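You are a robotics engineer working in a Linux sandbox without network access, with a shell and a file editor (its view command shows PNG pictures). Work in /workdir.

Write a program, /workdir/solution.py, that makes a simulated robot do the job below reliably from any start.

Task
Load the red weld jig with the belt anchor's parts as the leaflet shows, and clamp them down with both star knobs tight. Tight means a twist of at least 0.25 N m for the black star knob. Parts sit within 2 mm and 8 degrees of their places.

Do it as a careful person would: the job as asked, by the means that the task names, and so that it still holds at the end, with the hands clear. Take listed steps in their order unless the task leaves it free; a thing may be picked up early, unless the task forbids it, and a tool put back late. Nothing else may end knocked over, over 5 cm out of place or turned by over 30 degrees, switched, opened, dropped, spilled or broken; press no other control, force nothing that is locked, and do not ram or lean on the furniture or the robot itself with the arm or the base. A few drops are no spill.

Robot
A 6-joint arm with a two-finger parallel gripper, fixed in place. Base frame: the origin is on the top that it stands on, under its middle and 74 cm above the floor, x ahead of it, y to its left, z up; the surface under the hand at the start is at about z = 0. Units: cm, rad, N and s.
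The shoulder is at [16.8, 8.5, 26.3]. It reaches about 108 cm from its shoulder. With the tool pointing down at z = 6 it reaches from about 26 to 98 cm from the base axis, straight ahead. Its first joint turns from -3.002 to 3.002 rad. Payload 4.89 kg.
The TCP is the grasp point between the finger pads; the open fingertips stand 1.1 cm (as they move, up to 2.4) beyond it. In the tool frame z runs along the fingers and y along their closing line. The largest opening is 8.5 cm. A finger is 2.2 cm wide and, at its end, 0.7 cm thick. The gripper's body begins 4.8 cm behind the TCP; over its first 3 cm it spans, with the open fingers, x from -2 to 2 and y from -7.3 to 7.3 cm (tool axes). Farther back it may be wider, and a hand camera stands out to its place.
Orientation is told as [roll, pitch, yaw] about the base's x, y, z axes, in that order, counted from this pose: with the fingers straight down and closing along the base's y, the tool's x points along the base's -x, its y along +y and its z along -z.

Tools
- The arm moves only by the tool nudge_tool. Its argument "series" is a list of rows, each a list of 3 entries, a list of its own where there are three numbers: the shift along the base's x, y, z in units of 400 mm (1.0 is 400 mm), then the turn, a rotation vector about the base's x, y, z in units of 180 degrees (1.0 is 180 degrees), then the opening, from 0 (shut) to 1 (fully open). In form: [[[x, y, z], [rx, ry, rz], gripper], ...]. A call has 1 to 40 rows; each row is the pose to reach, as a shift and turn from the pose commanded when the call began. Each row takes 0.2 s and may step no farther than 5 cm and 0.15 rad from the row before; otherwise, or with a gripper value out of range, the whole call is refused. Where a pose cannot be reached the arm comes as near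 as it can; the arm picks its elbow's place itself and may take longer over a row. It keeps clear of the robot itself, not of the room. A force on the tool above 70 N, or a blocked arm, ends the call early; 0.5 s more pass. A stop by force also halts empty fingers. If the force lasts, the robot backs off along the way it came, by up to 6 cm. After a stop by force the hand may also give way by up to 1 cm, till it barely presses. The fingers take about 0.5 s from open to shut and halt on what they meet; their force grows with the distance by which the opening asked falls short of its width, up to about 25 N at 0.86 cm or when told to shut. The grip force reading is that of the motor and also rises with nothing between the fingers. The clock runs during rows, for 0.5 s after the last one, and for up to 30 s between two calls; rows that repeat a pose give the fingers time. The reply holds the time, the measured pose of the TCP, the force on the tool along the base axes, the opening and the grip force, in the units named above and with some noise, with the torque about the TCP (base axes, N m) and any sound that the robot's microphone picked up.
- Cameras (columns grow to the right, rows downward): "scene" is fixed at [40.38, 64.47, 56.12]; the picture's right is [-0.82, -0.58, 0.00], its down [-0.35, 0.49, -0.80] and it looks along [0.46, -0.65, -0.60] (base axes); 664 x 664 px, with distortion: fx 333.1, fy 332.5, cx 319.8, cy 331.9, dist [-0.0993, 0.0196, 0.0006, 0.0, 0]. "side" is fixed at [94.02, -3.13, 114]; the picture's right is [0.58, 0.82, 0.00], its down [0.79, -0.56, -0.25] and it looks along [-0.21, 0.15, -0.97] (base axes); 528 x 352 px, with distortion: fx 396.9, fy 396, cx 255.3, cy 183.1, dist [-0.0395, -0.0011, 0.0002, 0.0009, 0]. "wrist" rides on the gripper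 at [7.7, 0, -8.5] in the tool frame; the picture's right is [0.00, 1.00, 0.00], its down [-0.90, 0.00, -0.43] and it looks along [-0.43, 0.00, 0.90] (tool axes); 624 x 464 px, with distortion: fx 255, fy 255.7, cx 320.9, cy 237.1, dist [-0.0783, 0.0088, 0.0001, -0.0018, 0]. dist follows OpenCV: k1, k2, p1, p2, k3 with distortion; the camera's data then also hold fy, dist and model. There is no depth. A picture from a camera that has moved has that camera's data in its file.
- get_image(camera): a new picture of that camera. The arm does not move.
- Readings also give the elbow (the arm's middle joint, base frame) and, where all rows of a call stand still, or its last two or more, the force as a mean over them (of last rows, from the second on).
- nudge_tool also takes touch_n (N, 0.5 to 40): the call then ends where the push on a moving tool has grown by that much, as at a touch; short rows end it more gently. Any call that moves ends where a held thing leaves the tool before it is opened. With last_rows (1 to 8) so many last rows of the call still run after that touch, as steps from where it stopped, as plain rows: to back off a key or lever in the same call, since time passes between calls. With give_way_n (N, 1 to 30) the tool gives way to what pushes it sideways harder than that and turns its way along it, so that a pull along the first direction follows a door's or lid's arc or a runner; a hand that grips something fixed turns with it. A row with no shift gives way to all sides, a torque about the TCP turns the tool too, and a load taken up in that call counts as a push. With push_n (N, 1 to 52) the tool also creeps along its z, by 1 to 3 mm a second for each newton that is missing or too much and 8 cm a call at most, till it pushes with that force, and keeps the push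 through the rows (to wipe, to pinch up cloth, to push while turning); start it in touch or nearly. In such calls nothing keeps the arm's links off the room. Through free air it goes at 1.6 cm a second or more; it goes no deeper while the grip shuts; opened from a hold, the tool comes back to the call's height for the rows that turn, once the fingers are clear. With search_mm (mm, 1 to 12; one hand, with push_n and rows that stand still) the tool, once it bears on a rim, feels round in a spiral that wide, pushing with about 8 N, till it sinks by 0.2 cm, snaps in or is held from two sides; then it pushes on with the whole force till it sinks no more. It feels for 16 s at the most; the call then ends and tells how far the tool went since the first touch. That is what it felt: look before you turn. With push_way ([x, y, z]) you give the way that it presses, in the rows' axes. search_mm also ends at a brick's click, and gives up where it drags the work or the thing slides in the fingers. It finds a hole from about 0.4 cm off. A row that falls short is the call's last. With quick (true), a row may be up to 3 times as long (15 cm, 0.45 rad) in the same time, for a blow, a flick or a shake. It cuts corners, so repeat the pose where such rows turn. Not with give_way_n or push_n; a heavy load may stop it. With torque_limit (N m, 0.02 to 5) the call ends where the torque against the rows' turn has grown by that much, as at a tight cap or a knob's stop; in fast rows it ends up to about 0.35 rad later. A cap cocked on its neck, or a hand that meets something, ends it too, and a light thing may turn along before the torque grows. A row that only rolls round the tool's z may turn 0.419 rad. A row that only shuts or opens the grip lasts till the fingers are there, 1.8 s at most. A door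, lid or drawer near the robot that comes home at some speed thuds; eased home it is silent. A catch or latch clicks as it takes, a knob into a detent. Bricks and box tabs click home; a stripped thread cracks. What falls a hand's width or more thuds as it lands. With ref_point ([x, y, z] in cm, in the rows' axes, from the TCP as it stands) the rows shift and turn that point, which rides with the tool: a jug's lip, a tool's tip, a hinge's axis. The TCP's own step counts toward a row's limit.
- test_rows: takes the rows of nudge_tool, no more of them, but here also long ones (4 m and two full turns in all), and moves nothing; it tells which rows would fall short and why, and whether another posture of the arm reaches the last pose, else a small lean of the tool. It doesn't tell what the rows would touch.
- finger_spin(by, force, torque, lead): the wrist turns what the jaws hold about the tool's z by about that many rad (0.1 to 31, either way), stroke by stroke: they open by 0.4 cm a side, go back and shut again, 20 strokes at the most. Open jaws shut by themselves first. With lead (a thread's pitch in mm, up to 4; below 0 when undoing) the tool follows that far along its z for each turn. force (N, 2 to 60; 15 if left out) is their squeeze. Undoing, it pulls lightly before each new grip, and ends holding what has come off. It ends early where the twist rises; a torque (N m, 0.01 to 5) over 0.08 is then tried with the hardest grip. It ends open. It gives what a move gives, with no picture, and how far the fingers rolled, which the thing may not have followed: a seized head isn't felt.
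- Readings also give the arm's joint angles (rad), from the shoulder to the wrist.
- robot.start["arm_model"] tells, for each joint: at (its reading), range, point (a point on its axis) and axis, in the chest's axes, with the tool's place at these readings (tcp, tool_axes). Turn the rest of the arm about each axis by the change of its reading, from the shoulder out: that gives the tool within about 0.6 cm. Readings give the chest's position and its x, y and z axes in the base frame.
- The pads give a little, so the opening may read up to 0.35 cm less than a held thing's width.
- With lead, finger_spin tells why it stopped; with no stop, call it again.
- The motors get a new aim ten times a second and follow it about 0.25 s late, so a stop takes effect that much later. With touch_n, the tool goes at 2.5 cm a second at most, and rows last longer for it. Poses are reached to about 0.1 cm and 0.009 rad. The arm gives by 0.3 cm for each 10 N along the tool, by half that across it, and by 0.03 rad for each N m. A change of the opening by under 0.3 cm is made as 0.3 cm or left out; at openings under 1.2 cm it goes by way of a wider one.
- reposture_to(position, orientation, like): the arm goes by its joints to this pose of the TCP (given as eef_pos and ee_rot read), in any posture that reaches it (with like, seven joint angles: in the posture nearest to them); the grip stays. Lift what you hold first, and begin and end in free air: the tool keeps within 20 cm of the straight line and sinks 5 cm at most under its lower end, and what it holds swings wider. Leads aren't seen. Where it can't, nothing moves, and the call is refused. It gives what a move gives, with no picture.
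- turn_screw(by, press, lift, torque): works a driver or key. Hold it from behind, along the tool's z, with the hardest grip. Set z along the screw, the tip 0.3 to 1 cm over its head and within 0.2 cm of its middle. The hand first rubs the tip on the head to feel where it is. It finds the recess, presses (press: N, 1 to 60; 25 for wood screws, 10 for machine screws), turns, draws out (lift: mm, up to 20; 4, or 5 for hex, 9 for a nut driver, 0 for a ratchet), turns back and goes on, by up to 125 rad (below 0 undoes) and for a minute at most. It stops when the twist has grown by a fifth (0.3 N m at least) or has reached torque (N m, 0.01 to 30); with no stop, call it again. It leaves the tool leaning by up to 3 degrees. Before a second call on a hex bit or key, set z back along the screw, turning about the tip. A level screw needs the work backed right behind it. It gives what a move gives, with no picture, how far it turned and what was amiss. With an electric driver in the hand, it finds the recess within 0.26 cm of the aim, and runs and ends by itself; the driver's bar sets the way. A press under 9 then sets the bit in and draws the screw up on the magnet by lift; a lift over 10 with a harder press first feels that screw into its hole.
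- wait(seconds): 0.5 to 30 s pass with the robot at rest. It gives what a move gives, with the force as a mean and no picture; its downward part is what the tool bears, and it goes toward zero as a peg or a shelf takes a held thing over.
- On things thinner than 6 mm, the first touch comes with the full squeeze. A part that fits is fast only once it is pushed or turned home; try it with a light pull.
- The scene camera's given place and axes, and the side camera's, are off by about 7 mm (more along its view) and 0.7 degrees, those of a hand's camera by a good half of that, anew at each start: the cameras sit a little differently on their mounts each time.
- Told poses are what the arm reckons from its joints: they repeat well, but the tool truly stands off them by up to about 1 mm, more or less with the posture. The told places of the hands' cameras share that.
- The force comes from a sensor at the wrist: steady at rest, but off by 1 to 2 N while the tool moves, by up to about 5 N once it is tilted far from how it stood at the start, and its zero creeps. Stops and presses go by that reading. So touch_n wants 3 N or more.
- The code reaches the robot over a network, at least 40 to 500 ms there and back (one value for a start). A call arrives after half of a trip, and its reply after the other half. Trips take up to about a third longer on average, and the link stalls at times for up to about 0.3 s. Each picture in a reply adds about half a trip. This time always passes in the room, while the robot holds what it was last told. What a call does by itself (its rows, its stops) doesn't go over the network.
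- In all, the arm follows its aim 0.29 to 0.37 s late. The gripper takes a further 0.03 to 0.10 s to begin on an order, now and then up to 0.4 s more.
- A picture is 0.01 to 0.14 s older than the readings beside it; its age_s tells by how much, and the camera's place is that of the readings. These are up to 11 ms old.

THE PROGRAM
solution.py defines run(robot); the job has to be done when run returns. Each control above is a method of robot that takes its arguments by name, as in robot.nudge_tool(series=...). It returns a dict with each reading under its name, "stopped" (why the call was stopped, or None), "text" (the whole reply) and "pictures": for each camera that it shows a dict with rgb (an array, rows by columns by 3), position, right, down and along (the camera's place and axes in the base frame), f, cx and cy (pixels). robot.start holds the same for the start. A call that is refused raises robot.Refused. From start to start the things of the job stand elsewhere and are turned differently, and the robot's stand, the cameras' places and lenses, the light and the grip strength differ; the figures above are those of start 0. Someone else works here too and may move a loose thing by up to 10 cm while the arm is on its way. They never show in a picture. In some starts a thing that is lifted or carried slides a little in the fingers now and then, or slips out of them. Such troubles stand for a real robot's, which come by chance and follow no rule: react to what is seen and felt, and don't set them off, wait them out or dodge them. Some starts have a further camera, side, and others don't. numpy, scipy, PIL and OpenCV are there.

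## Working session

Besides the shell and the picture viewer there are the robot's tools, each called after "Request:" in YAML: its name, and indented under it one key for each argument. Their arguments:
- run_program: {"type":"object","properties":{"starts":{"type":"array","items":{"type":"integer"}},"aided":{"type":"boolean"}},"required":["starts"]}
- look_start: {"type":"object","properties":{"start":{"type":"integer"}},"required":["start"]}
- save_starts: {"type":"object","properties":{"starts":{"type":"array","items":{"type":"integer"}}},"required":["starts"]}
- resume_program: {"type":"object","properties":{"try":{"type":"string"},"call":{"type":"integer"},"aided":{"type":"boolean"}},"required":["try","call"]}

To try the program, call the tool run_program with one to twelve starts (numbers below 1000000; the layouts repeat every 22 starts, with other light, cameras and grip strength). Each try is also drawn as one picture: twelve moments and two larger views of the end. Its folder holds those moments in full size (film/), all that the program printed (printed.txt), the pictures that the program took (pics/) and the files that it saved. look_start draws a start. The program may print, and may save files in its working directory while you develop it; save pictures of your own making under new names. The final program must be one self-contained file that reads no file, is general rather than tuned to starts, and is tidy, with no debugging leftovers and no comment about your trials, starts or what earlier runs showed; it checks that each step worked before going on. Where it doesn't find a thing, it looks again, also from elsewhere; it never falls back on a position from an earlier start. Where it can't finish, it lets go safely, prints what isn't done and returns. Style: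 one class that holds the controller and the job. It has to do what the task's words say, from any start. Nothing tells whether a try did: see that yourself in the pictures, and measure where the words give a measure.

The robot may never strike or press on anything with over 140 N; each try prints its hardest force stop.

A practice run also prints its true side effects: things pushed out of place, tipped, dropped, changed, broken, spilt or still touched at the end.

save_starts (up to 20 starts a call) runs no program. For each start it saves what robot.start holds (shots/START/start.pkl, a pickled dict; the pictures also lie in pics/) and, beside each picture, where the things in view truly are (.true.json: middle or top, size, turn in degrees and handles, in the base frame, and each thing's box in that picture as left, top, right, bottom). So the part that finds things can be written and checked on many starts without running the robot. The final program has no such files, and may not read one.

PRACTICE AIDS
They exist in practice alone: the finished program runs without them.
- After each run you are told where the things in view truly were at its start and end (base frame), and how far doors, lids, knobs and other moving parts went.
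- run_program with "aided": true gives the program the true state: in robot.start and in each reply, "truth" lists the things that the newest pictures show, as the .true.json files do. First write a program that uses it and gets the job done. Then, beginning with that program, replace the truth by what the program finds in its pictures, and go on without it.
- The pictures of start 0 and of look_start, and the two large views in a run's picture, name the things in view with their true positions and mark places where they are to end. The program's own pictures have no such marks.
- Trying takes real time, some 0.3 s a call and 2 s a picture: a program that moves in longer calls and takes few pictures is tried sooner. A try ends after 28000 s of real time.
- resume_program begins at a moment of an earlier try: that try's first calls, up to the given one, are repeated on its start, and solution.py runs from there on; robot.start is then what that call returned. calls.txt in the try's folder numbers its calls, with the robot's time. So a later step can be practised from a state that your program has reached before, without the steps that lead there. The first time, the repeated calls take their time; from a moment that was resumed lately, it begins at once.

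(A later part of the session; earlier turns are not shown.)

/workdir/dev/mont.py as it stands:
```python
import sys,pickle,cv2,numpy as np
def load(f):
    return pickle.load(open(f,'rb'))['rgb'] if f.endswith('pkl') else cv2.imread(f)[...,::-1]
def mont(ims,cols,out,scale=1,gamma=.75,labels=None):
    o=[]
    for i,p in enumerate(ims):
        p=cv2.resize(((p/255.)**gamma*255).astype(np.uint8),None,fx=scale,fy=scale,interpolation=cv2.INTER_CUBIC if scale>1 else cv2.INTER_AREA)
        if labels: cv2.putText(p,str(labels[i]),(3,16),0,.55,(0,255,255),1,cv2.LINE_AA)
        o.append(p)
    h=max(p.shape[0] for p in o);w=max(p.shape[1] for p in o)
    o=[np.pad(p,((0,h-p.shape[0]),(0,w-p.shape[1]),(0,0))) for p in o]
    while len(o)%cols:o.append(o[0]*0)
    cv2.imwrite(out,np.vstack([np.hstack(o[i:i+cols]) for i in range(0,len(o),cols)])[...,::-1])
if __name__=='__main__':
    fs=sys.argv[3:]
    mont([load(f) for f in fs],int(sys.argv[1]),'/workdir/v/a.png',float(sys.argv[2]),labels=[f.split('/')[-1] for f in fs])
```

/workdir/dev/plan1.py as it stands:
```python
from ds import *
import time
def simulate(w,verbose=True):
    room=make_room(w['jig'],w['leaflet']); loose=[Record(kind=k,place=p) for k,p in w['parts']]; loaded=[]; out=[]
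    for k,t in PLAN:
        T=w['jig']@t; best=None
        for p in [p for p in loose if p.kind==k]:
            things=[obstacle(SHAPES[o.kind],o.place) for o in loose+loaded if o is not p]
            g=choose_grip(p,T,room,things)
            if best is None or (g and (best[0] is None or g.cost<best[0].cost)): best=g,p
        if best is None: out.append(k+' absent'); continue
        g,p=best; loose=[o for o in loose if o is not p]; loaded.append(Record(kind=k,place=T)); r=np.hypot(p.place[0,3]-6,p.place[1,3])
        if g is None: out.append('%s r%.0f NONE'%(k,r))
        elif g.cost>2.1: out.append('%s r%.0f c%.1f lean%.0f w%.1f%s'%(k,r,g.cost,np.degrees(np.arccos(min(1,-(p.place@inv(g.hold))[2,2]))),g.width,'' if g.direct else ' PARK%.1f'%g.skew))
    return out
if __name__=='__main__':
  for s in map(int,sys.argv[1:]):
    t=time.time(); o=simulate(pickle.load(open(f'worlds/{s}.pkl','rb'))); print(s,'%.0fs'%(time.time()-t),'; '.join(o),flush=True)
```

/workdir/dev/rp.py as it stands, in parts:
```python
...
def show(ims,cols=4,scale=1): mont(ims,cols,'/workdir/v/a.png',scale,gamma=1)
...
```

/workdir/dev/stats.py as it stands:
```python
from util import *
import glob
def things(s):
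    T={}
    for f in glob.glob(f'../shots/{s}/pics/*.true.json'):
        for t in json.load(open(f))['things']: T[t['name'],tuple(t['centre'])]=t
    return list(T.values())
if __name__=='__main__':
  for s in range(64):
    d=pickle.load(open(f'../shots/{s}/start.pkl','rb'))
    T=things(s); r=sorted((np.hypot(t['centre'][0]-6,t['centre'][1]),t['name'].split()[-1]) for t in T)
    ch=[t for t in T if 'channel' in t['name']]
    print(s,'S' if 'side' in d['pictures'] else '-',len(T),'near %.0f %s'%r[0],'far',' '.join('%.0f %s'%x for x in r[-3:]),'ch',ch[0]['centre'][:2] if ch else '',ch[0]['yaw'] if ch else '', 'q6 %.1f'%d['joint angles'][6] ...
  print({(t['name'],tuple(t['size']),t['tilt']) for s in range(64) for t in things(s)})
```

```bash
cd /workdir && python3 dev/sm.py '020_*' | cut -c1-250 | head -120
```

```text
== 020_start18 [474 t1316 r1545] END
  23  | find 19 -> 19 min 0.57
  37 0 block | lower True calls 2 left -0.08 aside [ 0.16 -0. ]
  84 4 bracket | SETBACK Setback('things round the bracket have moved')
  86 4 bracket | SETBACK Setback('things round the bracket have moved')
  86 4 bracket | pick bracket [103.91 -18.3 ] lean 31 w 0.2 skew -0.2 gap 2.5 cost 3.7 lee 5.6 park
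  102 4 bracket | find ['bracket'] -> [('bracket', [82.3, 2.4], 0.68)]
  143 6 bulkhead | lower True calls 3 left 0.04 aside [-0.02 -0.02]
  159 7 bulkhead | lower True calls 3 left -0.00 aside [-0.01 -0.15]
  251 14 plate | SETBACK Setback('the fingers did not close on the plate')
  255 14 plate | find ['plate'] -> [('plate', [92.0, 4.6], 0.53)]
  295 16 strap | lower True calls 2 left 0.05 aside [-0.03 -0.15]
  317 17 knob | spin 4.485 strokes: 4 stopped: the twist at the wrist rose to the torque asked for
  320 18 knob | pick knob [ 77.19 -17.01] lean 0 w 3.7 skew -0.4 gap 5.9 cost 2.7 lee 7.1 park
  328 18 knob | SETBACK Setback('the fingers did not close on the knob')
  332 18 knob | find ['knob'] -> [('knob', [77.3, -16.8], 0.73)]
  332 18 knob | pick knob [ 77.25 -16.82] lean 0 w 3.7 skew -0.4 gap 5.9 cost 2.6 lee 7.1 park
  340 18 knob | SETBACK Setback('the fingers did not close on the knob')
  344 18 knob | find ['knob'] -> [('knob', [77.2, -16.7], 0.69)]
  344 18 knob | pick knob [ 77.24 -16.66] lean 0 w 3.7 skew -0.6 gap 5.9 cost 3.2 lee 7.1 park
  352 18 knob | SETBACK Setback('the fingers did not close on the knob')
  356 18 knob | find ['knob'] -> [('knob', [77.3, -16.5], 0.74)]
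  356 18 knob | pick knob [ 77.29 -16.47] lean 0 w 3.7 skew 0.4 gap 5.9 cost 3.2 lee 7.0 park
  364 18 knob | SETBACK Setback('the fingers did not close on the knob')
  368 18 knob | find ['knob'] -> [('knob', [77.3, -16.3], 0.68)]
  368 18 knob | pick knob [ 77.29 -16.28] lean 0 w 3.7 skew -0.2 gap 5.9 cost 3.4 lee 7.0 park
  376 18 knob | SETBACK Setback('the fingers did not close on the knob')
  380 18 knob | find ['knob'] -> [('knob', [77.3, -16.3], 0.73)]
  380 18 knob | pick knob [ 77.33 -16.26] lean 17 w 3.7 skew -0.4 gap 5.9 cost 3.5 lee 6.3 park
  388 18 knob | SETBACK Setback('the fingers did not close on the knob')
  392 18 knob | find ['knob'] -> [('knob', [77.3, -16.1], 0.71)]
  392 18 knob | pick knob [ 77.29 -16.13] lean 9 w 3.7 skew 0.6 gap 5.9 cost 3.5 lee 7.3 park
  400 18 knob | SETBACK Setback('the fingers did not close on the knob')
  404 18 knob | find ['knob'] -> [('knob', [77.3, -16.0], 0.73)]
  404 18 knob | pick knob [ 77.31 -15.99] lean 0 w 3.7 skew -0.2 gap 5.9 cost 3.3 lee 7.0 park
  412 18 knob | SETBACK Setback('the fingers did not close on the knob')
  416 18 knob | find ['knob'] -> [('knob', [77.3, -15.9], 0.7)]
  416 18 knob | pick knob [ 77.27 -15.91] lean 9 w 3.7 skew -0.4 gap 5.9 cost 3.2 lee 6.6 park
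  424 18 knob | SETBACK Setback('the fingers did not close on the knob')
  428 18 knob | find ['knob'] -> [('knob', [77.3, -15.8], 0.74)]
  428 18 knob | pick knob [ 77.3 -15.81] lean 9 w 3.7 skew 0.6 gap 5.9 cost 3.5 lee 7.3 park
  436 18 knob | SETBACK Setback('the fingers did not close on the knob')
  440 18 knob | find ['knob'] -> [('knob', [77.3, -15.7], 0.73)]
  440 18 knob | pick knob [ 77.3 -15.67] lean 9 w 3.7 skew 0.4 gap 5.9 cost 3.8 lee 7.1 park
  448 18 knob | SETBACK Setback('the fingers did not close on the knob')
  452 18 knob | find ['knob'] -> [('knob', [77.3, -15.5], 0.72)]
  452 18 knob | pick knob [ 77.33 -15.51] lean 9 w 3.7 skew 0.4 gap 5.9 cost 4.0 lee 6.7 park
  460 18 knob | SETBACK Setback('the fingers did not close on the knob')
  464 18 knob | find ['knob'] -> [('knob', [77.3, -15.5], 0.72)]
  464 18 knob | pick knob [ 77.34 -15.45] lean 9 w 3.7 skew 0.4 gap 5.9 cost 3.9 lee 6.7 park
  466 18 knob | SETBACK Setback('things round the knob have moved')
  466 18 knob | pick knob [ 77.29 -15.48] lean 31 w 3.7 skew -0.4 gap 5.9 cost 4.2 lee 5.8 park
  474 18 knob | SETBACK Setback('the fingers did not close on the knob')
  474 18 knob | SETBACK Setback('there is no free way')
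  474 18 knob | SETBACK Setback('there is no free way')
  474 18 knob | SETBACK Setback('there is no free way')
  474 18 knob | SETBACK Setback('there is no free way')
  474 18 knob | SETBACK Setback('there is no free way')
  474 18 knob | SETBACK Setback('there is no free way')
  474 18 knob | SETBACK Setback('there is no free way')
  474 18 knob | SETBACK Setback('there is no free way')
  474 18 knob | SETBACK Setback('there is no free way')
  474 18 knob | SETBACK Setback('there is no free way')
  474 18 knob | SETBACK Setback('there is no free way')
  474 18 knob | SETBACK Setback('there is no free way')
  474 18 knob | SETBACK Setback('there is no free way')
  474 18 knob | SETBACK Setback('there is no free way')
  min {'seen': 0.57, 'hold': 0.69, 'seat': 0.76}
== 020_start19 [111 t252 r333] END
  23  | find 19 -> 19 min 0.41
  32 0 block | hold block sup 0.77 d [-0.31 0. 0.23] [ 0. -6.3 0.2] gap 6.19
  56 0 block | lower False calls 21 left 1.50 aside [ 0.06 -0.18]
  59 0 block | hold block sup 0.73 d [ 0.35 0.02 -0.37] [ 0. 6.5 -0.2] gap 6.19
  68 0 block | find ['block'] -> [('block', [61.7, 47.0], 0.77)]
  76 0 block | SETBACK Setback('the fingers did not close on the block')
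  80 0 block | find ['block', 'tube', 'plate'] -> [('block', [67.1, 42.1], 0.77), ('tube', [69.5, 34.8], 0.68), ('plate', [76.2, 45.5], 0.47)]
  94 1 block | pick bracket [85.44 36.94] lean 24 w 0.2 skew -0.4 gap 3.0 cost 4.1 lee 4.3 park
  110 1 block | find ['bracket'] -> [('bracket', [61.3, 46.9], 0.55)]
  110 1 block | TROUBLE Trouble('the block cannot be gripped')
  min {'seen': 0.79, 'hold': 0.73, 'seat': 0.9}
== 020_start20 [157 t345 r461] END
  23  | find 19 -> 19 min 0.48
  32 0 block | hold block sup 0.91 d [-0.37 0.04 0.21] [-0. -1.4 -0.2] gap 4.41
  79 3 bracket | lower True calls 2 left 0.08 aside [-0.06 -0.03]
  110 6 bulkhead | pick bulkhead [46.32 -9.6 ] lean 24 w 0.2 skew 0.4 gap 3.0 cost 3.7 lee 4.6 park
  126 6 bulkhead | find ['bulkhead'] -> [('bulkhead', [44.9, -9.4], 0.6)]
  140 7 bulkhead | pick strap [89.18 29.97] lean 24 w 2.2 skew 0.0 gap 4.0 cost 5.9 lee 3.5 park
  156 7 bulkhead | find ['strap'] -> [('strap', [44.9, -12.2], 0.79)]
  156 7 bulkhead | TROUBLE Trouble('the bulkhead cannot be gripped')
  min {'seen': 0.58, 'hold': 0.65, 'seat': 0.7}
== 020_start21 [52 t118 r166] END
  23  | find 19 -> 19 min 0.52
  45 1 block | SETBACK Setback('the fingers did not close on the block')
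  49 1 block | find ['block'] -> [('block', [50.0, -102.2], 0.84)]
  49 1 block | SETBACK Setback('no grip on the block has worked')
  49 1 block | TROUBLE Trouble('the block cannot be gripped')
  50 1 block | ! nudge_tool eef_pos: [37.6, -90.52, 28.04] ft_force: [0.1, -0.2, -1.7] ft_torque: [-0.02, -0.1, 0.02] finger_gap: 8.5 finger_force: 0.1 out of reach, approached as far as the arm can: row 8 (row 8: joint 3 at its end (1 is at the
  51 1 block | SETBACK Setback('the arm stopped on its way')
  min {'seen': 0.74, 'hold': 0.84, 'seat': 0.9}
```

```bash
cd /workdir && sed -n 1,60p runs/020_start19/log.txt | cut -c1-260; grep -n -A14 'LOAD 18' runs/020_start18/log.txt | cut -c1-300; cat dev/ds.py; cat dev/src/90_debug.py
```

```text
[23 t42 r70]   find 19 -> [('strap', [86.0, 18.5], 0.83), ('block', [44.9, -1.6], 0.73), ('strap', [55.7, -6.1], 0.63), ('block', [99.3, 31.8], 0.66), ('bracket', [85.4, 36.9], 0.61), ('tube', [59.4, -3.2], 0.61), ('knob', [92.0, 52.1], 0.68), ('knob', [23.6, 
[23 t42 r70] LOAD 0 block
[23 t42 r72]  pick block [44.94 -1.59] lean 17 w 6.2 skew 0.0 gap 8.0 cost 2.1 lee 4.5 direct
[25 t57 r87]   seen block ('0.79', array([0.05, 0.08]), np.float64(0.0))
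[27 t59 r94]   guarded end F [0.1, -0.7, 0.5] gap 8.0
[30 t68 r102]  picked gap 6.19 F [-0.2, -0.5, -3.8]
[32 t72 r111]   hold block sup 0.77 d [-0.31  0.    0.23] [ 0.  -6.3  0.2] gap 6.19
[34 t74 r116]   hold block sup 0.74 d [-0. -0.  0.] [ 0.  -0.  -0.1] gap 6.19
[34 t74 r116]   jig [-0.    0.    0.02] [ 0.  0. -0.]
[36 t76 r124]   ! nudge_tool eef_pos: [54.72, 9.61, 6.65] ft_force: [2.7, -2.1, -4.0] ft_torque: [0.0, -0.01, 0.09] finger_gap: 6.19 finger_force: 22.6 stopped in row 26: TOUCH
[37 t81 r128]   ! nudge_tool eef_pos: [54.75, 9.61, 5.62] ft_force: [1.5, -0.3, -4.7] ft_torque: [-0.03, -0.05, 0.05] finger_gap: 6.19 finger_force: 22.8 stopped in row 11: TOUCH
[38 t84 r131]   ! nudge_tool eef_pos: [54.76, 9.6, 5.57] ft_force: [1.4, 0.1, -6.5] ft_torque: [-0.09, -0.12, 0.03] finger_gap: 6.19 finger_force: 22.7 stopped in row 8: TOUCH
[39 t86 r133]   ! nudge_tool eef_pos: [54.77, 9.6, 5.58] ft_force: [1.0, 0.7, -5.4] ft_torque: [-0.07, -0.05, 0.05] finger_gap: 6.19 finger_force: 22.8 stopped in row 8: TOUCH
[40 t88 r137]   ! nudge_tool eef_pos: [54.75, 9.62, 5.49] ft_force: [4.9, -2.6, -9.0] ft_torque: [-0.13, -0.08, 0.08] finger_gap: 6.19 finger_force: 22.6 stopped in row 8: TOUCH
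[41 t91 r140]   ! nudge_tool eef_pos: [54.76, 9.58, 5.52] ft_force: [-1.4, 3.5, -3.7] ft_torque: [-0.04, 0.02, 0.01] finger_gap: 6.19 finger_force: 23.0 stopped in row 8: TOUCH
[42 t93 r142]   ! nudge_tool eef_pos: [54.77, 9.61, 5.84] ft_force: [1.5, -0.5, -5.1] ft_torque: [-0.03, -0.03, 0.04] finger_gap: 6.19 finger_force: 23.0 stopped in row 4: TOUCH
[43 t94 r145]   ! nudge_tool eef_pos: [54.78, 9.55, 6.0] ft_force: [1.9, 3.7, -6.2] ft_torque: [0.09, 0.08, 0.01] finger_gap: 6.19 finger_force: 23.1 stopped in row 7: TOUCH
[44 t96 r147]   ! nudge_tool eef_pos: [54.88, 9.6, 6.18] ft_force: [-1.5, 2.3, -5.1] ft_torque: [0.1, 0.02, -0.03] finger_gap: 6.19 finger_force: 23.0 stopped in row 5: TOUCH
[45 t98 r149]   ! nudge_tool eef_pos: [54.81, 9.46, 6.49] ft_force: [0.7, 3.6, -4.4] ft_torque: [0.12, 0.13, 0.0] finger_gap: 6.19 finger_force: 22.7 stopped in row 6: TOUCH
[46 t100 r152]   ! nudge_tool eef_pos: [54.85, 9.61, 6.35] ft_force: [-2.0, 1.9, -5.6] ft_torque: [0.06, 0.04, 0.01] finger_gap: 6.19 finger_force: 22.8 stopped in row 8: TOUCH
[47 t102 r155]   ! nudge_tool eef_pos: [54.82, 9.33, 6.69] ft_force: [0.2, 2.8, -4.4] ft_torque: [0.08, 0.1, 0.03] finger_gap: 6.19 finger_force: 23.0 stopped in row 7: TOUCH
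[48 t104 r158]   ! nudge_tool eef_pos: [55.12, 9.58, 6.67] ft_force: [0.1, -0.4, -4.7] ft_torque: [0.06, 0.0, 0.04] finger_gap: 6.19 finger_force: 23.0 stopped in row 8: TOUCH
[49 t106 r162]   ! nudge_tool eef_pos: [54.77, 9.56, 5.63] ft_force: [1.0, 0.3, -4.8] ft_torque: [-0.04, -0.07, 0.07] finger_gap: 6.19 finger_force: 22.8 stopped in row 11: TOUCH
[50 t109 r164]   ! nudge_tool eef_pos: [54.8, 9.57, 5.8] ft_force: [0.7, 0.4, -4.4] ft_torque: [0.0, 0.06, 0.08] finger_gap: 6.19 finger_force: 22.4 stopped in row 4: TOUCH
[51 t111 r165]   ! nudge_tool eef_pos: [54.79, 9.56, 6.06] ft_force: [3.8, 4.2, -6.3] ft_torque: [0.11, -0.08, -0.02] finger_gap: 6.19 finger_force: 22.2 stopped in row 4: TOUCH
[52 t112 r167]   ! nudge_tool eef_pos: [54.74, 9.61, 6.32] ft_force: [1.0, -0.4, -5.3] ft_torque: [0.05, 0.04, 0.06] finger_gap: 6.19 finger_force: 22.7 stopped in row 4: TOUCH
[53 t113 r169]   ! nudge_tool eef_pos: [54.72, 9.44, 6.63] ft_force: [4.1, 3.1, -4.4] ft_torque: [0.14, -0.08, -0.03] finger_gap: 6.19 finger_force: 22.8 stopped in row 5: TOUCH
[54 t115 r171]   ! nudge_tool eef_pos: [55.0, 9.53, 6.58] ft_force: [-1.8, 2.0, -4.6] ft_torque: [0.09, 0.01, -0.01] finger_gap: 6.19 finger_force: 23.1 stopped in row 8: TOUCH
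[55 t117 r173]   ! nudge_tool eef_pos: [54.76, 9.08, 6.86] ft_force: [0.5, 0.4, -4.7] ft_torque: [0.01, 0.05, 0.08] finger_gap: 6.19 finger_force: 22.4 stopped in row 7: TOUCH
[56 t119 r177]   ! nudge_tool eef_pos: [54.81, 9.61, 5.61] ft_force: [-0.2, 0.7, -6.0] ft_torque: [-0.17, -0.15, -0.07] finger_gap: 6.19 finger_force: 22.8 stopped in row 12: TOUCH
[56 t122 r177]   lower False calls 21 left 1.50 aside [ 0.06 -0.18]
[59 t126 r184]   hold block sup 0.73 d [ 0.35  0.02 -0.37] [ 0.   6.5 -0.2] gap 6.19
[59 t126 r184]  park
[62 t133 r195]   guarded end F [-0.1, -0.5, -3.1] gap 6.19
[62 t137 r195]   let go at [21.99 20.    0.05] [ 0.2  0.4 96.9] F [-0.1, -0.5, -3.1] gap 8.5
[64 t140 r197]  SETBACK Setback('the block does not go in')
[68 t148 r207]   find ['block'] -> [('block', [61.7, 47.0], 0.77)]
[68 t148 r208]  pick block [61.68 46.96] lean 0 w 4.4 skew 0.0 gap 6.2 cost 1.2 lee 4.8 direct
[70 t153 r213]   seen block ('0.79', array([-0.03,  0.03]), np.float64(0.2))
[72 t155 r217]   guarded end F [0.0, 0.2, -0.2] gap 6.24
[76 t165 r223]  SETBACK Setback('the fingers did not close on the block')
[80 t172 r236]   find ['block', 'tube', 'plate'] -> [('block', [67.1, 42.1], 0.77), ('tube', [69.5, 34.8], 0.68), ('plate', [76.2, 45.5], 0.47)]
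[80 t172 r237]  pick block [67.06 42.14] lean 0 w 4.4 skew 0.0 gap 6.2 cost 1.2 lee 5.0 direct
[82 t179 r244]   seen block ('0.82', array([ 0.05, -0.07]), np.float64(-0.3))
[84 t181 r248]   guarded end F [0.1, -0.1, 0.6] gap 6.24
[87 t190 r256]  picked gap 4.41 F [0.1, 0.0, -4.1]
[89 t194 r263]   hold block sup 0.80 d [0.   0.02 0.  ] [-0. -0. -0.] gap 4.41
[89 t194 r263]   jig [ 0.07  0.02 -0.01] [0. 0. 0.]
[91 t195 r276]   guarded end F [-1.0, -0.2, 0.8] gap 4.41
[91 t202 r276]   lower True calls 1 left 0.04 aside [0. 0.]
[91 t202 r276]   let go at [-9.32  0.02  1.63] [   0.     0.  -179.9] F [-1.0, -0.2, 0.8] gap 5.6
[94 t206 r282]   jig [ 0.09  0.03 -0.04] [ 0.  0. -0.]
[94 t206 r282]   seat block [-0.05  0.01 -0.01] yaw 0.2 sup 0.90
[94 t206 r282] LOAD 1 block
[94 t206 r285]  pick bracket [85.44 36.94] lean 24 w 0.2 skew -0.4 gap 3.0 cost 4.1 lee 4.3 park
[96 t215 r294]   seen bracket ('0.83', array([-0.01,  0.07]), np.float64(-0.5))
[98 t217 r298]   guarded end F [-0.4, 0.8, 0.5] gap 3.0
[101 t226 r304]  picked gap 0.23 F [-0.2, 1.2, -1.4]
[101 t226 r304]  park
[104 t230 r314]   guarded end F [-0.4, 0.1, 3.1] gap 0.23
248:[320 t967 r1177] LOAD 18 knob
249-[320 t967 r1177]  pick knob [ 77.19 -17.01] lean 0 w 3.7 skew -0.4 gap 5.9 cost 2.7 lee 7.1 park
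250-[322 t971 r1181]   seen knob ('0.70', array([0.06, 0.  ]), np.float64(0.0))
251-[324 t974 r1185]   guarded end F [0.3, -0.1, 0.1] gap 5.89
252-[328 t984 r1193]  SETBACK Setback('the fingers did not close on the knob')
253-[332 t991 r1203]   find ['knob'] -> [('knob', [77.3, -16.8], 0.73)]
254-[332 t991 r1203]  pick knob [ 77.25 -16.82] lean 0 w 3.7 skew -0.4 gap 5.9 cost 2.6 lee 7.1 park
255-[334 t998 r1210]   seen knob ('0.67', array([-0.02,  0.05]), np.float64(0.0))
256-[336 t1000 r1215]   guarded end F [0.1, -0.2, -0.2] gap 5.92
257-[340 t1011 r1222]  SETBACK Setback('the fingers did not close on the knob')
258-[344 t1019 r1232]   find ['knob'] -> [('knob', [77.2, -16.7], 0.69)]
259-[344 t1019 r1233]  pick knob [ 77.24 -16.66] lean 0 w 3.7 skew -0.6 gap 5.9 cost 3.2 lee 7.1 park
260-[346 t1024 r1238]   seen knob ('0.69', array([0.01, 0.07]), np.float64(0.1))
261-[348 t1027 r1242]   guarded end F [1.1, -0.1, 0.0] gap 5.92
262-[352 t1038 r1250]  SETBACK Setback('the fingers did not close on the knob')
import pickle,glob,sys,numpy as np
exec(''.join(open(f).read()+'\n\n' for f in sorted(glob.glob('/workdir/dev/src/[0-5]*.py'))))
def load(s,pat='*'):
    d=f'/workdir/runs/008_start{s}'
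    cal=pickle.load(open(d+'/cal.pkl','rb')); V=[]
    for f in sorted(glob.glob(d+f'/[0-9][0-9]{pat}.pkl')):
        e=pickle.load(open(f,'rb')); v=make_view(e['p'],e['tool'],cal['mount'],e['gap']); v.name=f.split('/')[-1][:-4]; v.rgb=e['p']['rgb']; V.append(v)
    return cal,V
def pic(v): return np.clip(v.tones**2*130,0,255).astype(np.uint8)
from stats import things
KIND={'channel':'channel','doubler':'doubler','plate':'plate','block':'block','bulkhead':'bulkhead','bracket':'bracket','tube':'tube','nut':'nut','clamp':'strap'}
def truth(s):
    out=[]
    for t in things(s):
        k=KIND.get(t['name'].split()[-1])
        if not k: continue
        y=np.radians(t['yaw'])+(np.pi if k in('bracket','bulkhead') else 0)
        c=SHAPES[k].corners; m=(c.max(0)+c.min(0))/2
        out.append((k,pose(*t['centre'][:2],0,y)@pose(-m[0],-m[1])))
    return out


import sys, pickle, time, traceback, copy
np.set_printoptions(precision=2, suppress=True, linewidth=200)
LOG = open('log.txt', 'w'); T0 = time.time(); CALLS = [0]; NV = [0]; LEANT = []; ME = []
def log(*a):
    print('[%d t%.0f r%.0f]' % (CALLS[0], ME[0].reading.get('t', 0) if ME else 0, time.time() - T0), *a, file=LOG, flush=True)
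def six(T): return '%s %s' % (T[:3, 3].round(2), (rotation_vector(T) * 57.3).round(1))
class Spy:
    def __init__(s, r): s.r = r; s.start = r.start; s.Refused = r.Refused
    def __getattr__(s, n):
        def f(**k):
            CALLS[0] += 1; o = getattr(s.r, n)(**k)
            if 'leant' in o['text'] and not LEANT: LEANT.append(1); log('  ! LEANT', o['text'].replace('\n', ' '))
            if n != 'get_image' and (o['stopped'] or n != 'nudge_tool' or 'reach' in o['text'] or 'sound' in o['text'].lower() or 'heard' in o['text']):
                log('  !', n, ' '.join(l for l in o['text'].split('\n') if not l.startswith(('joint', 'elbow', 'chest', 't:', 'ee_rot'))).replace('the force on the tool changed by as much as was asked; the commanded pose now lies on the row\'s line, as far along as the tool got', 'TOUCH').replace('; the commanded pose is now the measured one', '')[:600])
            elif n == 'nudge_tool' and 'touch_n' in k: log('  guarded end F', o['ft_force'], 'gap', o['finger_gap'])
            return o
        return f
def wrapf(name, show):
    f = globals()[name]
    def g(*a, **k):
        o = f(*a, **k); show(o, *a, **k); return o
    globals()[name] = g
def overlay(view, items, name):
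    im = np.clip(view.tones * 150, 0, 255).astype(np.uint8); im = cv2.resize(im, None, fx=2, fy=2, interpolation=cv2.INTER_CUBIC)
    for body, rel, col in items:
        for q in project(view, apply(rel, body.points[visible_edges(view, body, rel)[0]])): cv2.circle(im, tuple(np.rint(q * 2 + .5).astype(int)), 1, col, -1)
    cv2.imwrite('o%03d_%s.jpg' % (NV[0], name), im[..., ::-1])
def s_hold(o, view, mount, grip):
    log('  hold', grip.kind, 'sup %.2f' % o[1], 'd', (o[0] - grip.hold)[:3, 3], (rotation_vector(o[0] @ inv(grip.hold)) * 57.3).round(1), 'gap', view.gap)
    overlay(view, [(SHAPES[grip.kind], inv(mount) @ o[0], (255, 0, 0))], 'hold')
wrapf('fit_hold', s_hold)
def s_seat(o, view, kind, place, covers):
    x, sup = o; log('  seat', kind, x[:3], 'yaw %.1f sup %.2f' % (57.3 * x[3], sup))
    overlay(view, [(SHAPES[kind], inv(view.camera) @ pose(*x[:3]) @ place @ pose(yaw=x[3]), (255, 0, 0))], 'seat')
wrapf('fit_seat', s_seat)
wrapf('find_parts', lambda o, views, wanted, known, toppled: log('  find', wanted if len(wanted) < 6 else len(wanted), '->', [(p.kind, p.place[:2, 3].round(1).tolist(), round(float(p.merit), 2), *([] if p.place[2, 2] > .9 else ['DOWN', (-p.place[2, :3]).round(1).tolist()])) for p in o]))
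def s_ex(o, views, taken, kind, place):
    if traceback.extract_stack()[-3].name not in ('find_parts', '<listcomp>'):
        log('  seen', kind, o and ('%.2f' % o.merit, (o.place - place)[:2, 3], round(57.3 * yaw_of(o.place @ inv(place)), 1)))
        if o: overlay(views[0], [(SHAPES[kind], inv(views[0].camera) @ o.place, (255, 0, 0))], 'seen')
wrapf('examine', s_ex)
class Debug(JigLoader):
    def state(s): return {k: v for k, v in s.__dict__.items() if k not in ('robot', 'reading')}
    def look(s):
        v = JigLoader.look(s); NV[0] = CALLS[0]
        pickle.dump(dict(tool=v.tool, mount=s.mount, gap=v.gap, hold=s.held and s.held.hold, held=s.held and s.held.kind, loose=[(p.kind, p.place) for p in s.loose], loaded=[(p.kind, p.place) for p in s.loaded]), open('v%03d.pkl' % NV[0], 'wb')); return v
    def persist(s, step, *a):
        if step == s.load:
            n = len(s.loaded); pickle.dump(s.state(), open('st%02d_c%d.pkl' % (n, CALLS[0]), 'wb'))
            if n == 0: pickle.dump(dict(jig=s.jig, leaflet=s.leaflet, parts=[(p.kind, p.place) for p in s.loose]), open('world.pkl', 'wb'))
            log('LOAD', n, a[0])
        def logged(*a):
            try: return step(*a)
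            except Exception as e:
                log(' SETBACK' if isinstance(e, Setback) else ' TROUBLE', repr(e))
                if isinstance(e, Setback): pickle.dump(s.state(), open('st%02d_c%d.pkl' % (len(s.loaded), CALLS[0]), 'wb'))
                raise
        return JigLoader.persist(s, logged, *a)
    def survey(s):
        if not RESUME: JigLoader.survey(s)
    def pick(s, part, grip):
        T = part.place @ inv(grip.hold)
        log(' pick', part.kind, part.place[:2, 3], 'lean %.0f w %.1f skew %.1f gap %.1f cost %.1f lee %.1f' % (57.3 * np.arccos(min(1, -T[2, 2])), grip.width, grip.skew, grip.lift.gap, grip.cost, leeway(T, s.room)), 'direct' if grip.direct else 'park')
        o = JigLoader.pick(s, part, grip); log(' picked gap', s.reading['finger_gap'], 'F', s.reading['ft_force']); return o
    def sight_jig(s, view):
        j = JigLoader.sight_jig(s, view); log('  jig', six(inv(s.jig) @ j)); return j
    def lose(s):
        log(' SLIP', s.held.kind, 'in jig', (inv(s.jig) @ s.tool)[:3, 3]); return JigLoader.lose(s)
    def catch_thread(s, path, w):
        c = CALLS[0]; o = JigLoader.catch_thread(s, path, w); log('  lower', o, 'calls', (CALLS[0] - c) // 4, 'left %.2f' % ((s.tool - path[-1])[2, 3] - .12), 'aside', inv(s.jig)[:2, :3] @ (s.tool - path[-1])[:3, 3]); return o
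    def lower(s, path, w):
        c = CALLS[0]; o = JigLoader.lower(s, path, w); log('  lower', o, 'calls', CALLS[0] - c, 'left %.2f' % ((s.tool - path[-1])[2, 3] - .12), 'aside', inv(s.jig)[:2, :3] @ (s.tool - path[-1])[:3, 3]); return o
    def park(s, target=None):
        log(' park'); return JigLoader.park(s, target)
    def let_go(s, gap):
        if s.held: log('  let go at', six(inv(s.jig) @ s.tool @ s.held.hold), 'F', s.reading['ft_force'], 'gap %.1f' % gap)
        return JigLoader.let_go(s, gap)
def run(robot):
    spy = Spy(robot)
    if RESUME and 'wrist' not in robot.start.get('pictures', {}): spy.start = dict(robot.start, pictures=robot.get_image(camera='wrist')['pictures'])
    j = Debug(spy); ME.append(j)
    try:
        if RESUME:
            j.__dict__.update(pickle.load(open(RESUME, 'rb'))); CALLS[0] = int(RESUME.split('_c')[-1][:-4])
            full = list(PLAN); n = len(j.loaded)
            class Rest(list):
                def __iter__(s): return iter(full if sys._getframe(1).f_code.co_name != 'work' else full[n:])
            globals()['PLAN'] = Rest(full)
        j.work()
    except BaseException:
        log(traceback.format_exc()); print(traceback.format_exc().strip().split('\n')[-1])
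    log('END')
```

View /workdir/runs/020_start19/film.png

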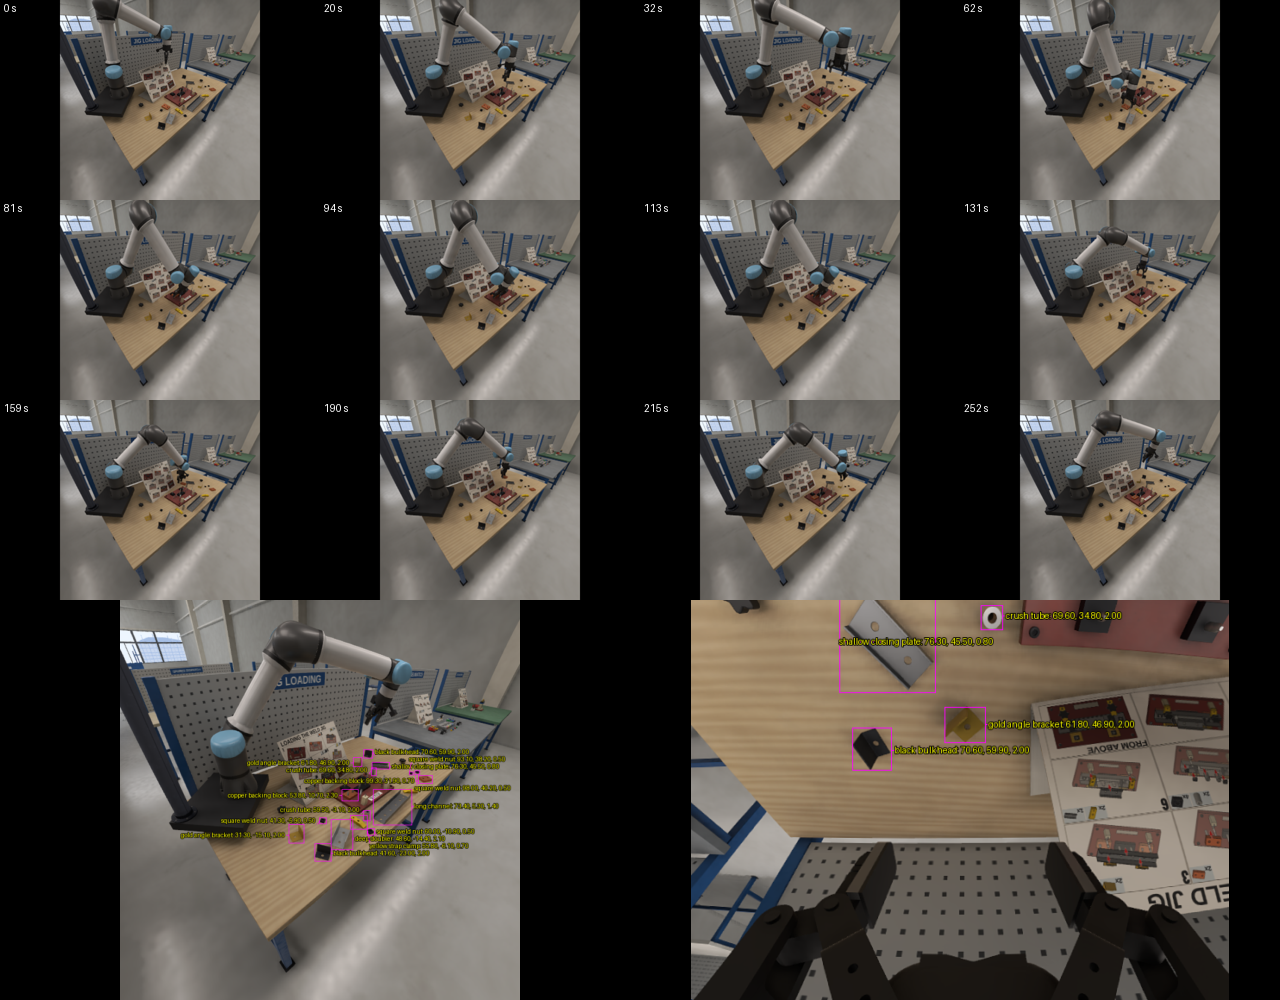

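```bash
cd /workdir/dev && for s in 18 19 20 21; do cp ../runs/020_start$s/world.pkl worlds/$s.pkl; done; ls worlds; (python3 plan1.py 0 1 2 3 4 5 6 7 8 9 10 > o1.txt & python3 plan1.py 11 12 13 14 15 16 17 18 19 20 21 > o2.txt; wait); cat o1.txt o2.txt | cut -c1-420
```

```text
0.pkl
1.pkl
10.pkl
11.pkl
12.pkl
13.pkl
14.pkl
15.pkl
16.pkl
17.pkl
18.pkl
19.pkl
2.pkl
20.pkl
21.pkl
3.pkl
4.pkl
5.pkl
6.pkl
7.pkl
8.pkl
9.pkl
0 51s block r81 c2.1 lean17 w6.2; bracket r101 c5.5 lean38 w0.2; nut r50 c3.3 lean0 w1.9 PARK-0.6; nut r22 c3.3 lean24 w1.9; knob r95 c3.1 lean24 w3.7 PARK0.0
1 41s block r28 c2.1 lean17 w6.2; doubler r17 c2.4 lean45 w5.0; tube r14 c2.4 lean45 w2.0; strap r26 c2.5 lean45 w2.2
2 31s block r98 c2.2 lean17 w6.2; bracket r105 c4.2 lean45 w0.2 PARK-0.2; bulkhead r98 c3.8 lean17 w0.2 PARK-0.6
3 29s bracket r24 c2.2 lean38 w0.2; bracket r97 c4.6 lean31 w0.2 PARK-0.8; nut r105 c4.2 lean45 w1.9 PARK-0.2
4 33s doubler r104 c5.2 lean38 w5.0 PARK0.6; nut r24 c3.1 lean24 w1.9 PARK0.0; nut r90 c3.9 lean38 w1.9 PARK0.2; knob r102 c3.6 lean38 w3.7 PARK0.0
5 32s bulkhead r88 c2.5 lean9 w0.2; strap r105 c4.5 lean45 w2.2 PARK-0.4; knob r98 c2.9 lean17 w3.7 PARK0.0
6 33s bracket r91 c3.2 lean17 w0.2 PARK0.2; nut r96 c3.1 lean24 w1.9; knob r27 c2.9 lean17 w3.7 PARK0.0; knob r103 c3.4 lean31 w3.7 PARK0.0
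7 39s doubler r17 c2.2 lean38 w5.0; knob r97 c2.9 lean17 w3.7 PARK0.0; knob r18 c3.6 lean38 w3.7 PARK0.0
8 29s block r98 c3.2 lean17 w6.2; bulkhead r29 c3.3 lean38 w0.2; nut r68 c3.2 lean0 w1.9 PARK0.2; strap r102 c3.7 lean31 w7.1
9 30s block r56 c2.1 lean17 w6.2; block r22 c2.2 lean31 w6.2; bracket r97 c2.9 lean31 w0.2
10 38s block r97 c7.2 lean31 w4.4 PARK-0.6; strap r67 c2.1 lean0 w7.1; knob r26 c2.9 lean17 w3.7 PARK0.0; knob r96 c3.1 lean24 w3.7 PARK0.0
11 41s block r93 c2.1 lean31 w6.2; bracket r25 c2.4 lean45 w0.2; bracket r105 c5.8 lean38 w0.2 PARK1.0; nut r17 c2.3 lean38 w1.9; knob r32 c2.6 lean9 w3.7 PARK0.0
12 34s block r57 c2.2 lean0 w6.2 PARK0.0; plate r100 c6.0 lean24 w0.2 PARK1.0; knob r95 c2.6 lean9 w3.7 PARK0.0
13 31s bracket r94 c4.6 lean31 w0.2 PARK-0.8; bulkhead r17 c2.9 lean45 w0.2
14 33s 
15 40s bracket r102 c3.3 lean45 w0.2; doubler r29 c2.6 lean52 w5.0; nut r99 c3.1 lean24 w1.9 PARK0.0; nut r63 c4.0 lean0 w1.9 PARK-0.6; knob r33 c2.6 lean9 w3.7 PARK0.0
16 42s bracket r19 c5.1 lean38 w0.2 PARK-1.0; doubler r17 c2.2 lean38 w5.0; knob r33 c2.6 lean9 w3.7 PARK0.0
17 35s block r25 c4.2 lean38 w6.2 PARK0.0; bracket r102 c2.1 lean38 w0.2; bulkhead r94 c2.9 lean9 w0.2 PARK0.2
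18 36s bracket r24 c2.4 lean38 w0.2; bracket r100 c2.7 lean52 w0.2; strap r13 c2.5 lean45 w2.2; knob r73 c2.7 lean0 w3.7 PARK-0.4
19 34s block r39 c2.1 lean17 w6.2; block r99 NONE; bracket r88 c3.3 lean17 w0.2; bracket r29 c5.7 lean52 w0.2 PARK-1.0; doubler r45 c4.1 lean45 w5.0; bulkhead r42 c5.3 lean52 w0.2 PARK0.6; nut r36 c2.5 lean31 w1.9; nut r55 c6.7 lean31 w1.9 PARK-0.4; nut r100 NONE; nut r95 NONE; strap r82 c3.5 lean17 w2.2; strap r50 c4.7 lean31 w2.2 PARK-0.8; knob r101 NONE; knob r18 NONE
20 35s bulkhead r41 c3.7 lean24 w0.2 PARK0.4; bulkhead r96 NONE; nut r103 NONE; nut r103 NONE; strap r88 c4.0 lean24 w2.2; knob r54 c3.1 lean17 w3.7 PARK0.0
21 23s block r102 c2.7 lean31 w6.2; bracket r98 c3.7 lean24 w0.2 PARK-0.2; nut r23 c4.8 lean38 w1.9 PARK-0.6
```

```bash
cd /workdir/dev && cat src/40_vision.py && python3 -c "
from rp import *
d='/workdir/runs/020_start19/'
ims=[cv2.imread(d+f)[...,::-1][440:928,340:940] for f in ('o032_hold.jpg','o059_hold.jpg')]
show(ims,2)
"
```

```text
# ----------------------------------------------------------------------------------------------
# Pictures
# ----------------------------------------------------------------------------------------------

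def camera_pose(picture):
    frame = np.eye(4)
    axes = np.array([picture["right"], picture["down"], picture["along"]], float).T
    frame[:3, :3] = Rotation.from_matrix(axes).as_matrix()
    frame[:3, 3] = picture["position"]
    return frame


def make_view(picture, tool, mount, gap):
    """A hand-camera picture without its distortion, with the pixels that the hand leaves free."""
    rgb = np.asarray(picture["rgb"])
    size = (int(rgb.shape[1] * 1.14), int(rgb.shape[0] * 1.1))
    focal, centre = float(picture["f"]), np.array(size) / 2
    lens = np.array([[focal, 0, picture["cx"]], [0, picture.get("fy", focal), picture["cy"]], [0, 0, 1]])
    ideal = np.array([[focal, 0, centre[0]], [0, focal, centre[1]], [0, 0, 1]])
    u, v = cv2.initUndistortRectifyMap(lens, np.array(picture.get("dist", np.zeros(5)), float), None,
                                       ideal, size, cv2.CV_32FC1)
    image = cv2.remap(rgb, u, v, cv2.INTER_CUBIC, borderMode=cv2.BORDER_REPLICATE).astype(np.float32)
    framed = (u > 2) & (v > 2) & (u < rgb.shape[1] - 3) & (v < rgb.shape[0] - 3)
    view = Record(tool=tool, camera=tool @ mount, focal=focal, centre=centre, framed=framed, gap=gap,
                  hand=hand_shape(round(max(gap, 0.0), 1)))
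    fingers = outline(view, view.hand.solids[:-1], inv(mount))
    view.free = framed & (cv2.dilate(fingers, np.ones((15, 15), np.uint8)) == 0)
    level = np.median(image[view.free])
    view.tones = cv2.GaussianBlur(np.sqrt((image + 2) / (level + 2)), (0, 0), 0.6)
    red, green, blue = cv2.split(np.log(cv2.GaussianBlur(image, (0, 0), 0.9) + 6))
    view.colours = np.dstack([green, red - green, blue - green])
    return view


def project(view, points):
    """Pixels of points that are given in the camera's frame."""
    return points[..., :2] / np.maximum(points[..., 2:], 0.5) * view.focal + view.centre


def pixels(view, points):
    return project(view, apply(inv(view.camera), points))


def on_plane(view, uv, height):
    """Where the rays through these pixels meet the level plane at this height."""
    uv = np.asarray(uv, float)
    rays = np.concatenate([(uv - view.centre) / view.focal, np.ones_like(uv[..., :1])], -1)
    rays = rays @ view.camera[:3, :3].T
    eye = view.camera[:3, 3]
    return eye + rays * (height - eye[2]) / np.minimum(rays[..., 2:], -1e-3)


def sample(image, uv):
    """The image's nearest values at these pixels, zero outside it."""
    u, v = np.rint(uv[..., 0]).astype(int), np.rint(uv[..., 1]).astype(int)
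    inside = (u >= 0) & (v >= 0) & (u < image.shape[1]) & (v < image.shape[0])
    values = image[v * inside, u * inside]
    values[~inside] = 0
    return values


def fill(canvas, uv, value):
    hull = cv2.convexHull(np.rint(np.clip(uv, -60000, 60000) * 16).astype(np.int32))
    cv2.fillConvexPoly(canvas, hull, value, cv2.LINE_8, 4)


def outline(view, solids, relative):
    """The mask of solids whose pose in the camera's frame is given."""
    mask = np.zeros(view.framed.shape, np.uint8)
    for solid in solids:
        corners = apply(relative, solid.corners)
        ends = np.array([corners[list(edge[:2])] for edge in solid.edges])
        cut = ends[(ends[:, 0, 2] > 1) != (ends[:, 1, 2] > 1)]
        share = (1 - cut[:, :1, 2]) / (cut[:, 1:, 2] - cut[:, :1, 2])
        points = np.vstack([corners[corners[:, 2] > 1], cut[:, 0] + share * (cut[:, 1] - cut[:, 0])])
        if len(points) > 2:
            fill(mask, project(view, points), 1)
    return mask


def visible_edges(view, body, relative, covers=()):
    """The body's edge samples that show in the view, and their weights (contours count most).

    relative is the body's pose in the camera's frame; covers are other things, as (shape, pose).
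    """
    eye = inv(relative)[:3, 3]
    sight = eye - body.points
    one, two = (sight * body.one).sum(1) > 0, (sight * body.two).sum(1) > 0
    points = apply(relative, body.points)
    shown = ((one != two) | (one & two & body.sharp)) & (points[:, 2] > 3)
    index = np.nonzero(shown & sample(view.framed, project(view, points)))[0]
    place = view.camera @ relative
    blockers = [(body.planes, np.eye(4)), (view.hand.planes[:-1] - [0, 0, 0, 0.06], inv(view.tool) @ place)]
    blockers += [(cover.planes, inv(at) @ place) for cover, at in covers]
    for planes, frame in blockers:
        if len(index):
            index = index[~hidden(planes, apply(frame, body.lifted[index]), apply(frame, eye))]
    return index, np.where(one != two, 1.0, 0.6)[index]


def match_edges(view, body, relative, index, reach):
    """Seeks the picture's edge beside each sample: its pixel, normal, offset and strength."""
    uv = project(view, apply(relative, body.points[index]))
    along = unit(project(view, apply(relative, body.points[index] + 0.05 * body.tangents[index])) - uv)
    normal = along[:, ::-1] * [-1, 1]
    steps = np.arange(-reach - 1, reach + 1.01, 0.5)
    line = uv[:, None] + steps[:, None] * normal[:, None]
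    profile = sum(cv2.remap(view.tones, (line + k * along[:, None]).astype(np.float32), None,
                            cv2.INTER_LINEAR) for k in (-1, 0, 1)) / 3
    slope = norm(profile[:, 2:] - profile[:, :-2], axis=2)
    before, here, after = slope[:, :-2], slope[:, 1:-1], slope[:, 2:]
    steps = steps[2:-2]
    merit = ((here > before) & (here >= after)) * np.minimum(here, 0.25) * np.exp(-(steps / reach) ** 2)
    best = np.arange(len(index)), merit.argmax(1)
    curve = np.minimum(before[best] - 2 * here[best] + after[best], -1e-6)
    offset = steps[best[1]] + 0.25 * (before[best] - after[best]) / curve
    offset = np.where(merit[best] > 0, offset, reach)
    strength = np.minimum(here[best] / 0.06, 1) ** 2 * (merit[best] > 0)
    return uv + offset[:, None] * normal, normal, offset, strength


def fit_edges(views, body, relatives, spread, reaches, covers=()):
    """Fits a body's edges to the views.

    relatives(x) gives the body's pose in each view's camera frame, and x starts at zero with the
    given spread. Returns x and the share of the visible edges that the pictures bear out.
    """
    x, prior = np.zeros(len(spread)), np.diag(2 / np.array(spread, float) ** 2)
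    support = 0.0
    for turn, reach in enumerate(reaches):
        frames = relatives(x)
        nudged = [relatives(x + 1e-4 * axis) for axis in np.eye(len(x))]
        if turn % 3 == 0:
            shown = [visible_edges(view, body, frame, covers) for view, frame in zip(views, frames)]
        rows = []
        for k, (view, (index, weight)) in enumerate(zip(views, shown)):
            if len(index) > 5:
                found, normal, offset, strength = match_edges(view, body, frames[k], index, reach)
                misses = [((project(view, apply(each[k], body.points[index])) - found) * normal).sum(1)
                          for each in nudged]
                rows.append(np.column_stack([offset, strength, weight, (misses + offset).T / 1e-4]))
        if not rows:
            return x, 0.0
        rows = np.vstack(rows)
        (offset, strength, weight), slopes = rows[:, :3].T, rows[:, 3:]
        step = np.zeros(len(x))
        for scale in (0.8, 0.5, 0.35, 0.35):
            trust = strength * weight / (1 + ((slopes @ step - offset) / (scale * reach)) ** 2) ** 2
            step = np.linalg.solve(slopes.T @ (trust[:, None] * slopes) + prior,
                                   slopes.T @ (trust * offset) - prior @ x)
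        x = x + step
        support = np.average(strength * np.exp(-((slopes @ step - offset) / 1.1) ** 2), weights=weight)
    return x, support


def fit_resting(views, body, place, reaches=(4, 3, 2, 2, 1.5, 1.5), covers=(), spread=(1, 1, 0.3)):
    """Refines the place of a body that can only slide and turn on a level top."""
    def moved(x):
        return pose(*place[:3, 3]) @ pose(x[0], x[1], 0, x[2]) @ pose(*-place[:3, 3]) @ place

    cameras = [inv(view.camera) for view in views]
    x, support = fit_edges(views, body, lambda x: [camera @ moved(x) for camera in cameras],
                           spread, reaches, covers)
    return moved(x), support


def wood_tint(view):
    """The bench top's two colour ratios: the commonest yellowish ones within the arm's reach."""
    rows, columns = np.nonzero(view.free[::3, ::3])
    places = on_plane(view, np.column_stack([columns, rows]) * 3, 0)
    tints = view.colours[rows * 3, columns * 3, 1:][norm(places[:, :2] - SHOULDER[:2], axis=1) < 100]
    warmth = tints[:, 0] - tints[:, 1]
    return np.median(tints[warmth > 0.8 * np.percentile(warmth, 85)], axis=0)


def find_jig(view, tint):
    """The jig's place from its red plate, or None."""
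    redness = (view.colours[..., 1:] - tint).sum(2)
    red = ((redness > 0.22) & (view.colours[..., 2] - tint[1] > 0.08) & view.free).astype(np.uint8)
    red = cv2.morphologyEx(red, cv2.MORPH_OPEN, np.ones((3, 3), np.uint8))
    found = []
    for contour in cv2.findContours(red, cv2.RETR_EXTERNAL, cv2.CHAIN_APPROX_NONE)[0]:
        if len(contour) < 60:
            continue
        rim = on_plane(view, contour[:, 0], 1.3)[:, :2].astype(np.float32)
        middle, (a, b), angle = cv2.minAreaRect(rim)
        if abs(max(a, b) - 30) < 4 and abs(min(a, b) - 18.8) < 4:
            for turn in (0, np.pi):
                guess = pose(*middle, 0, np.radians(angle + 90 * (b > a)) + turn) @ pose(0, 0.6)
                found.append(fit_resting([view], JIG, guess, (6, 5, 4, 3, 2, 2, 1.5), spread=(3, 3, 0.3)))
    place, support = max(found, key=lambda each: each[1], default=(None, 0))
    return place if support > 0.35 else None


def calibrate(views, mount, jig):
    """Fits the camera's place on the hand, together with the jig's, to views from all sides."""
    def relatives(x):
        return [inv(view.tool @ mount @ twist(x[:6])) @ jig @ pose(x[6], x[7], 0, x[8]) for view in views]

    x, support = fit_edges(views, JIG, relatives, [0.4] * 3 + [0.01] * 3 + [2, 2, 0.1],
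                           (12, 9, 7, 5, 4, 3, 2, 2, 1.5, 1.5))
    return mount @ twist(x[:6]), jig @ pose(x[6], x[7], 0, x[8]), support
```

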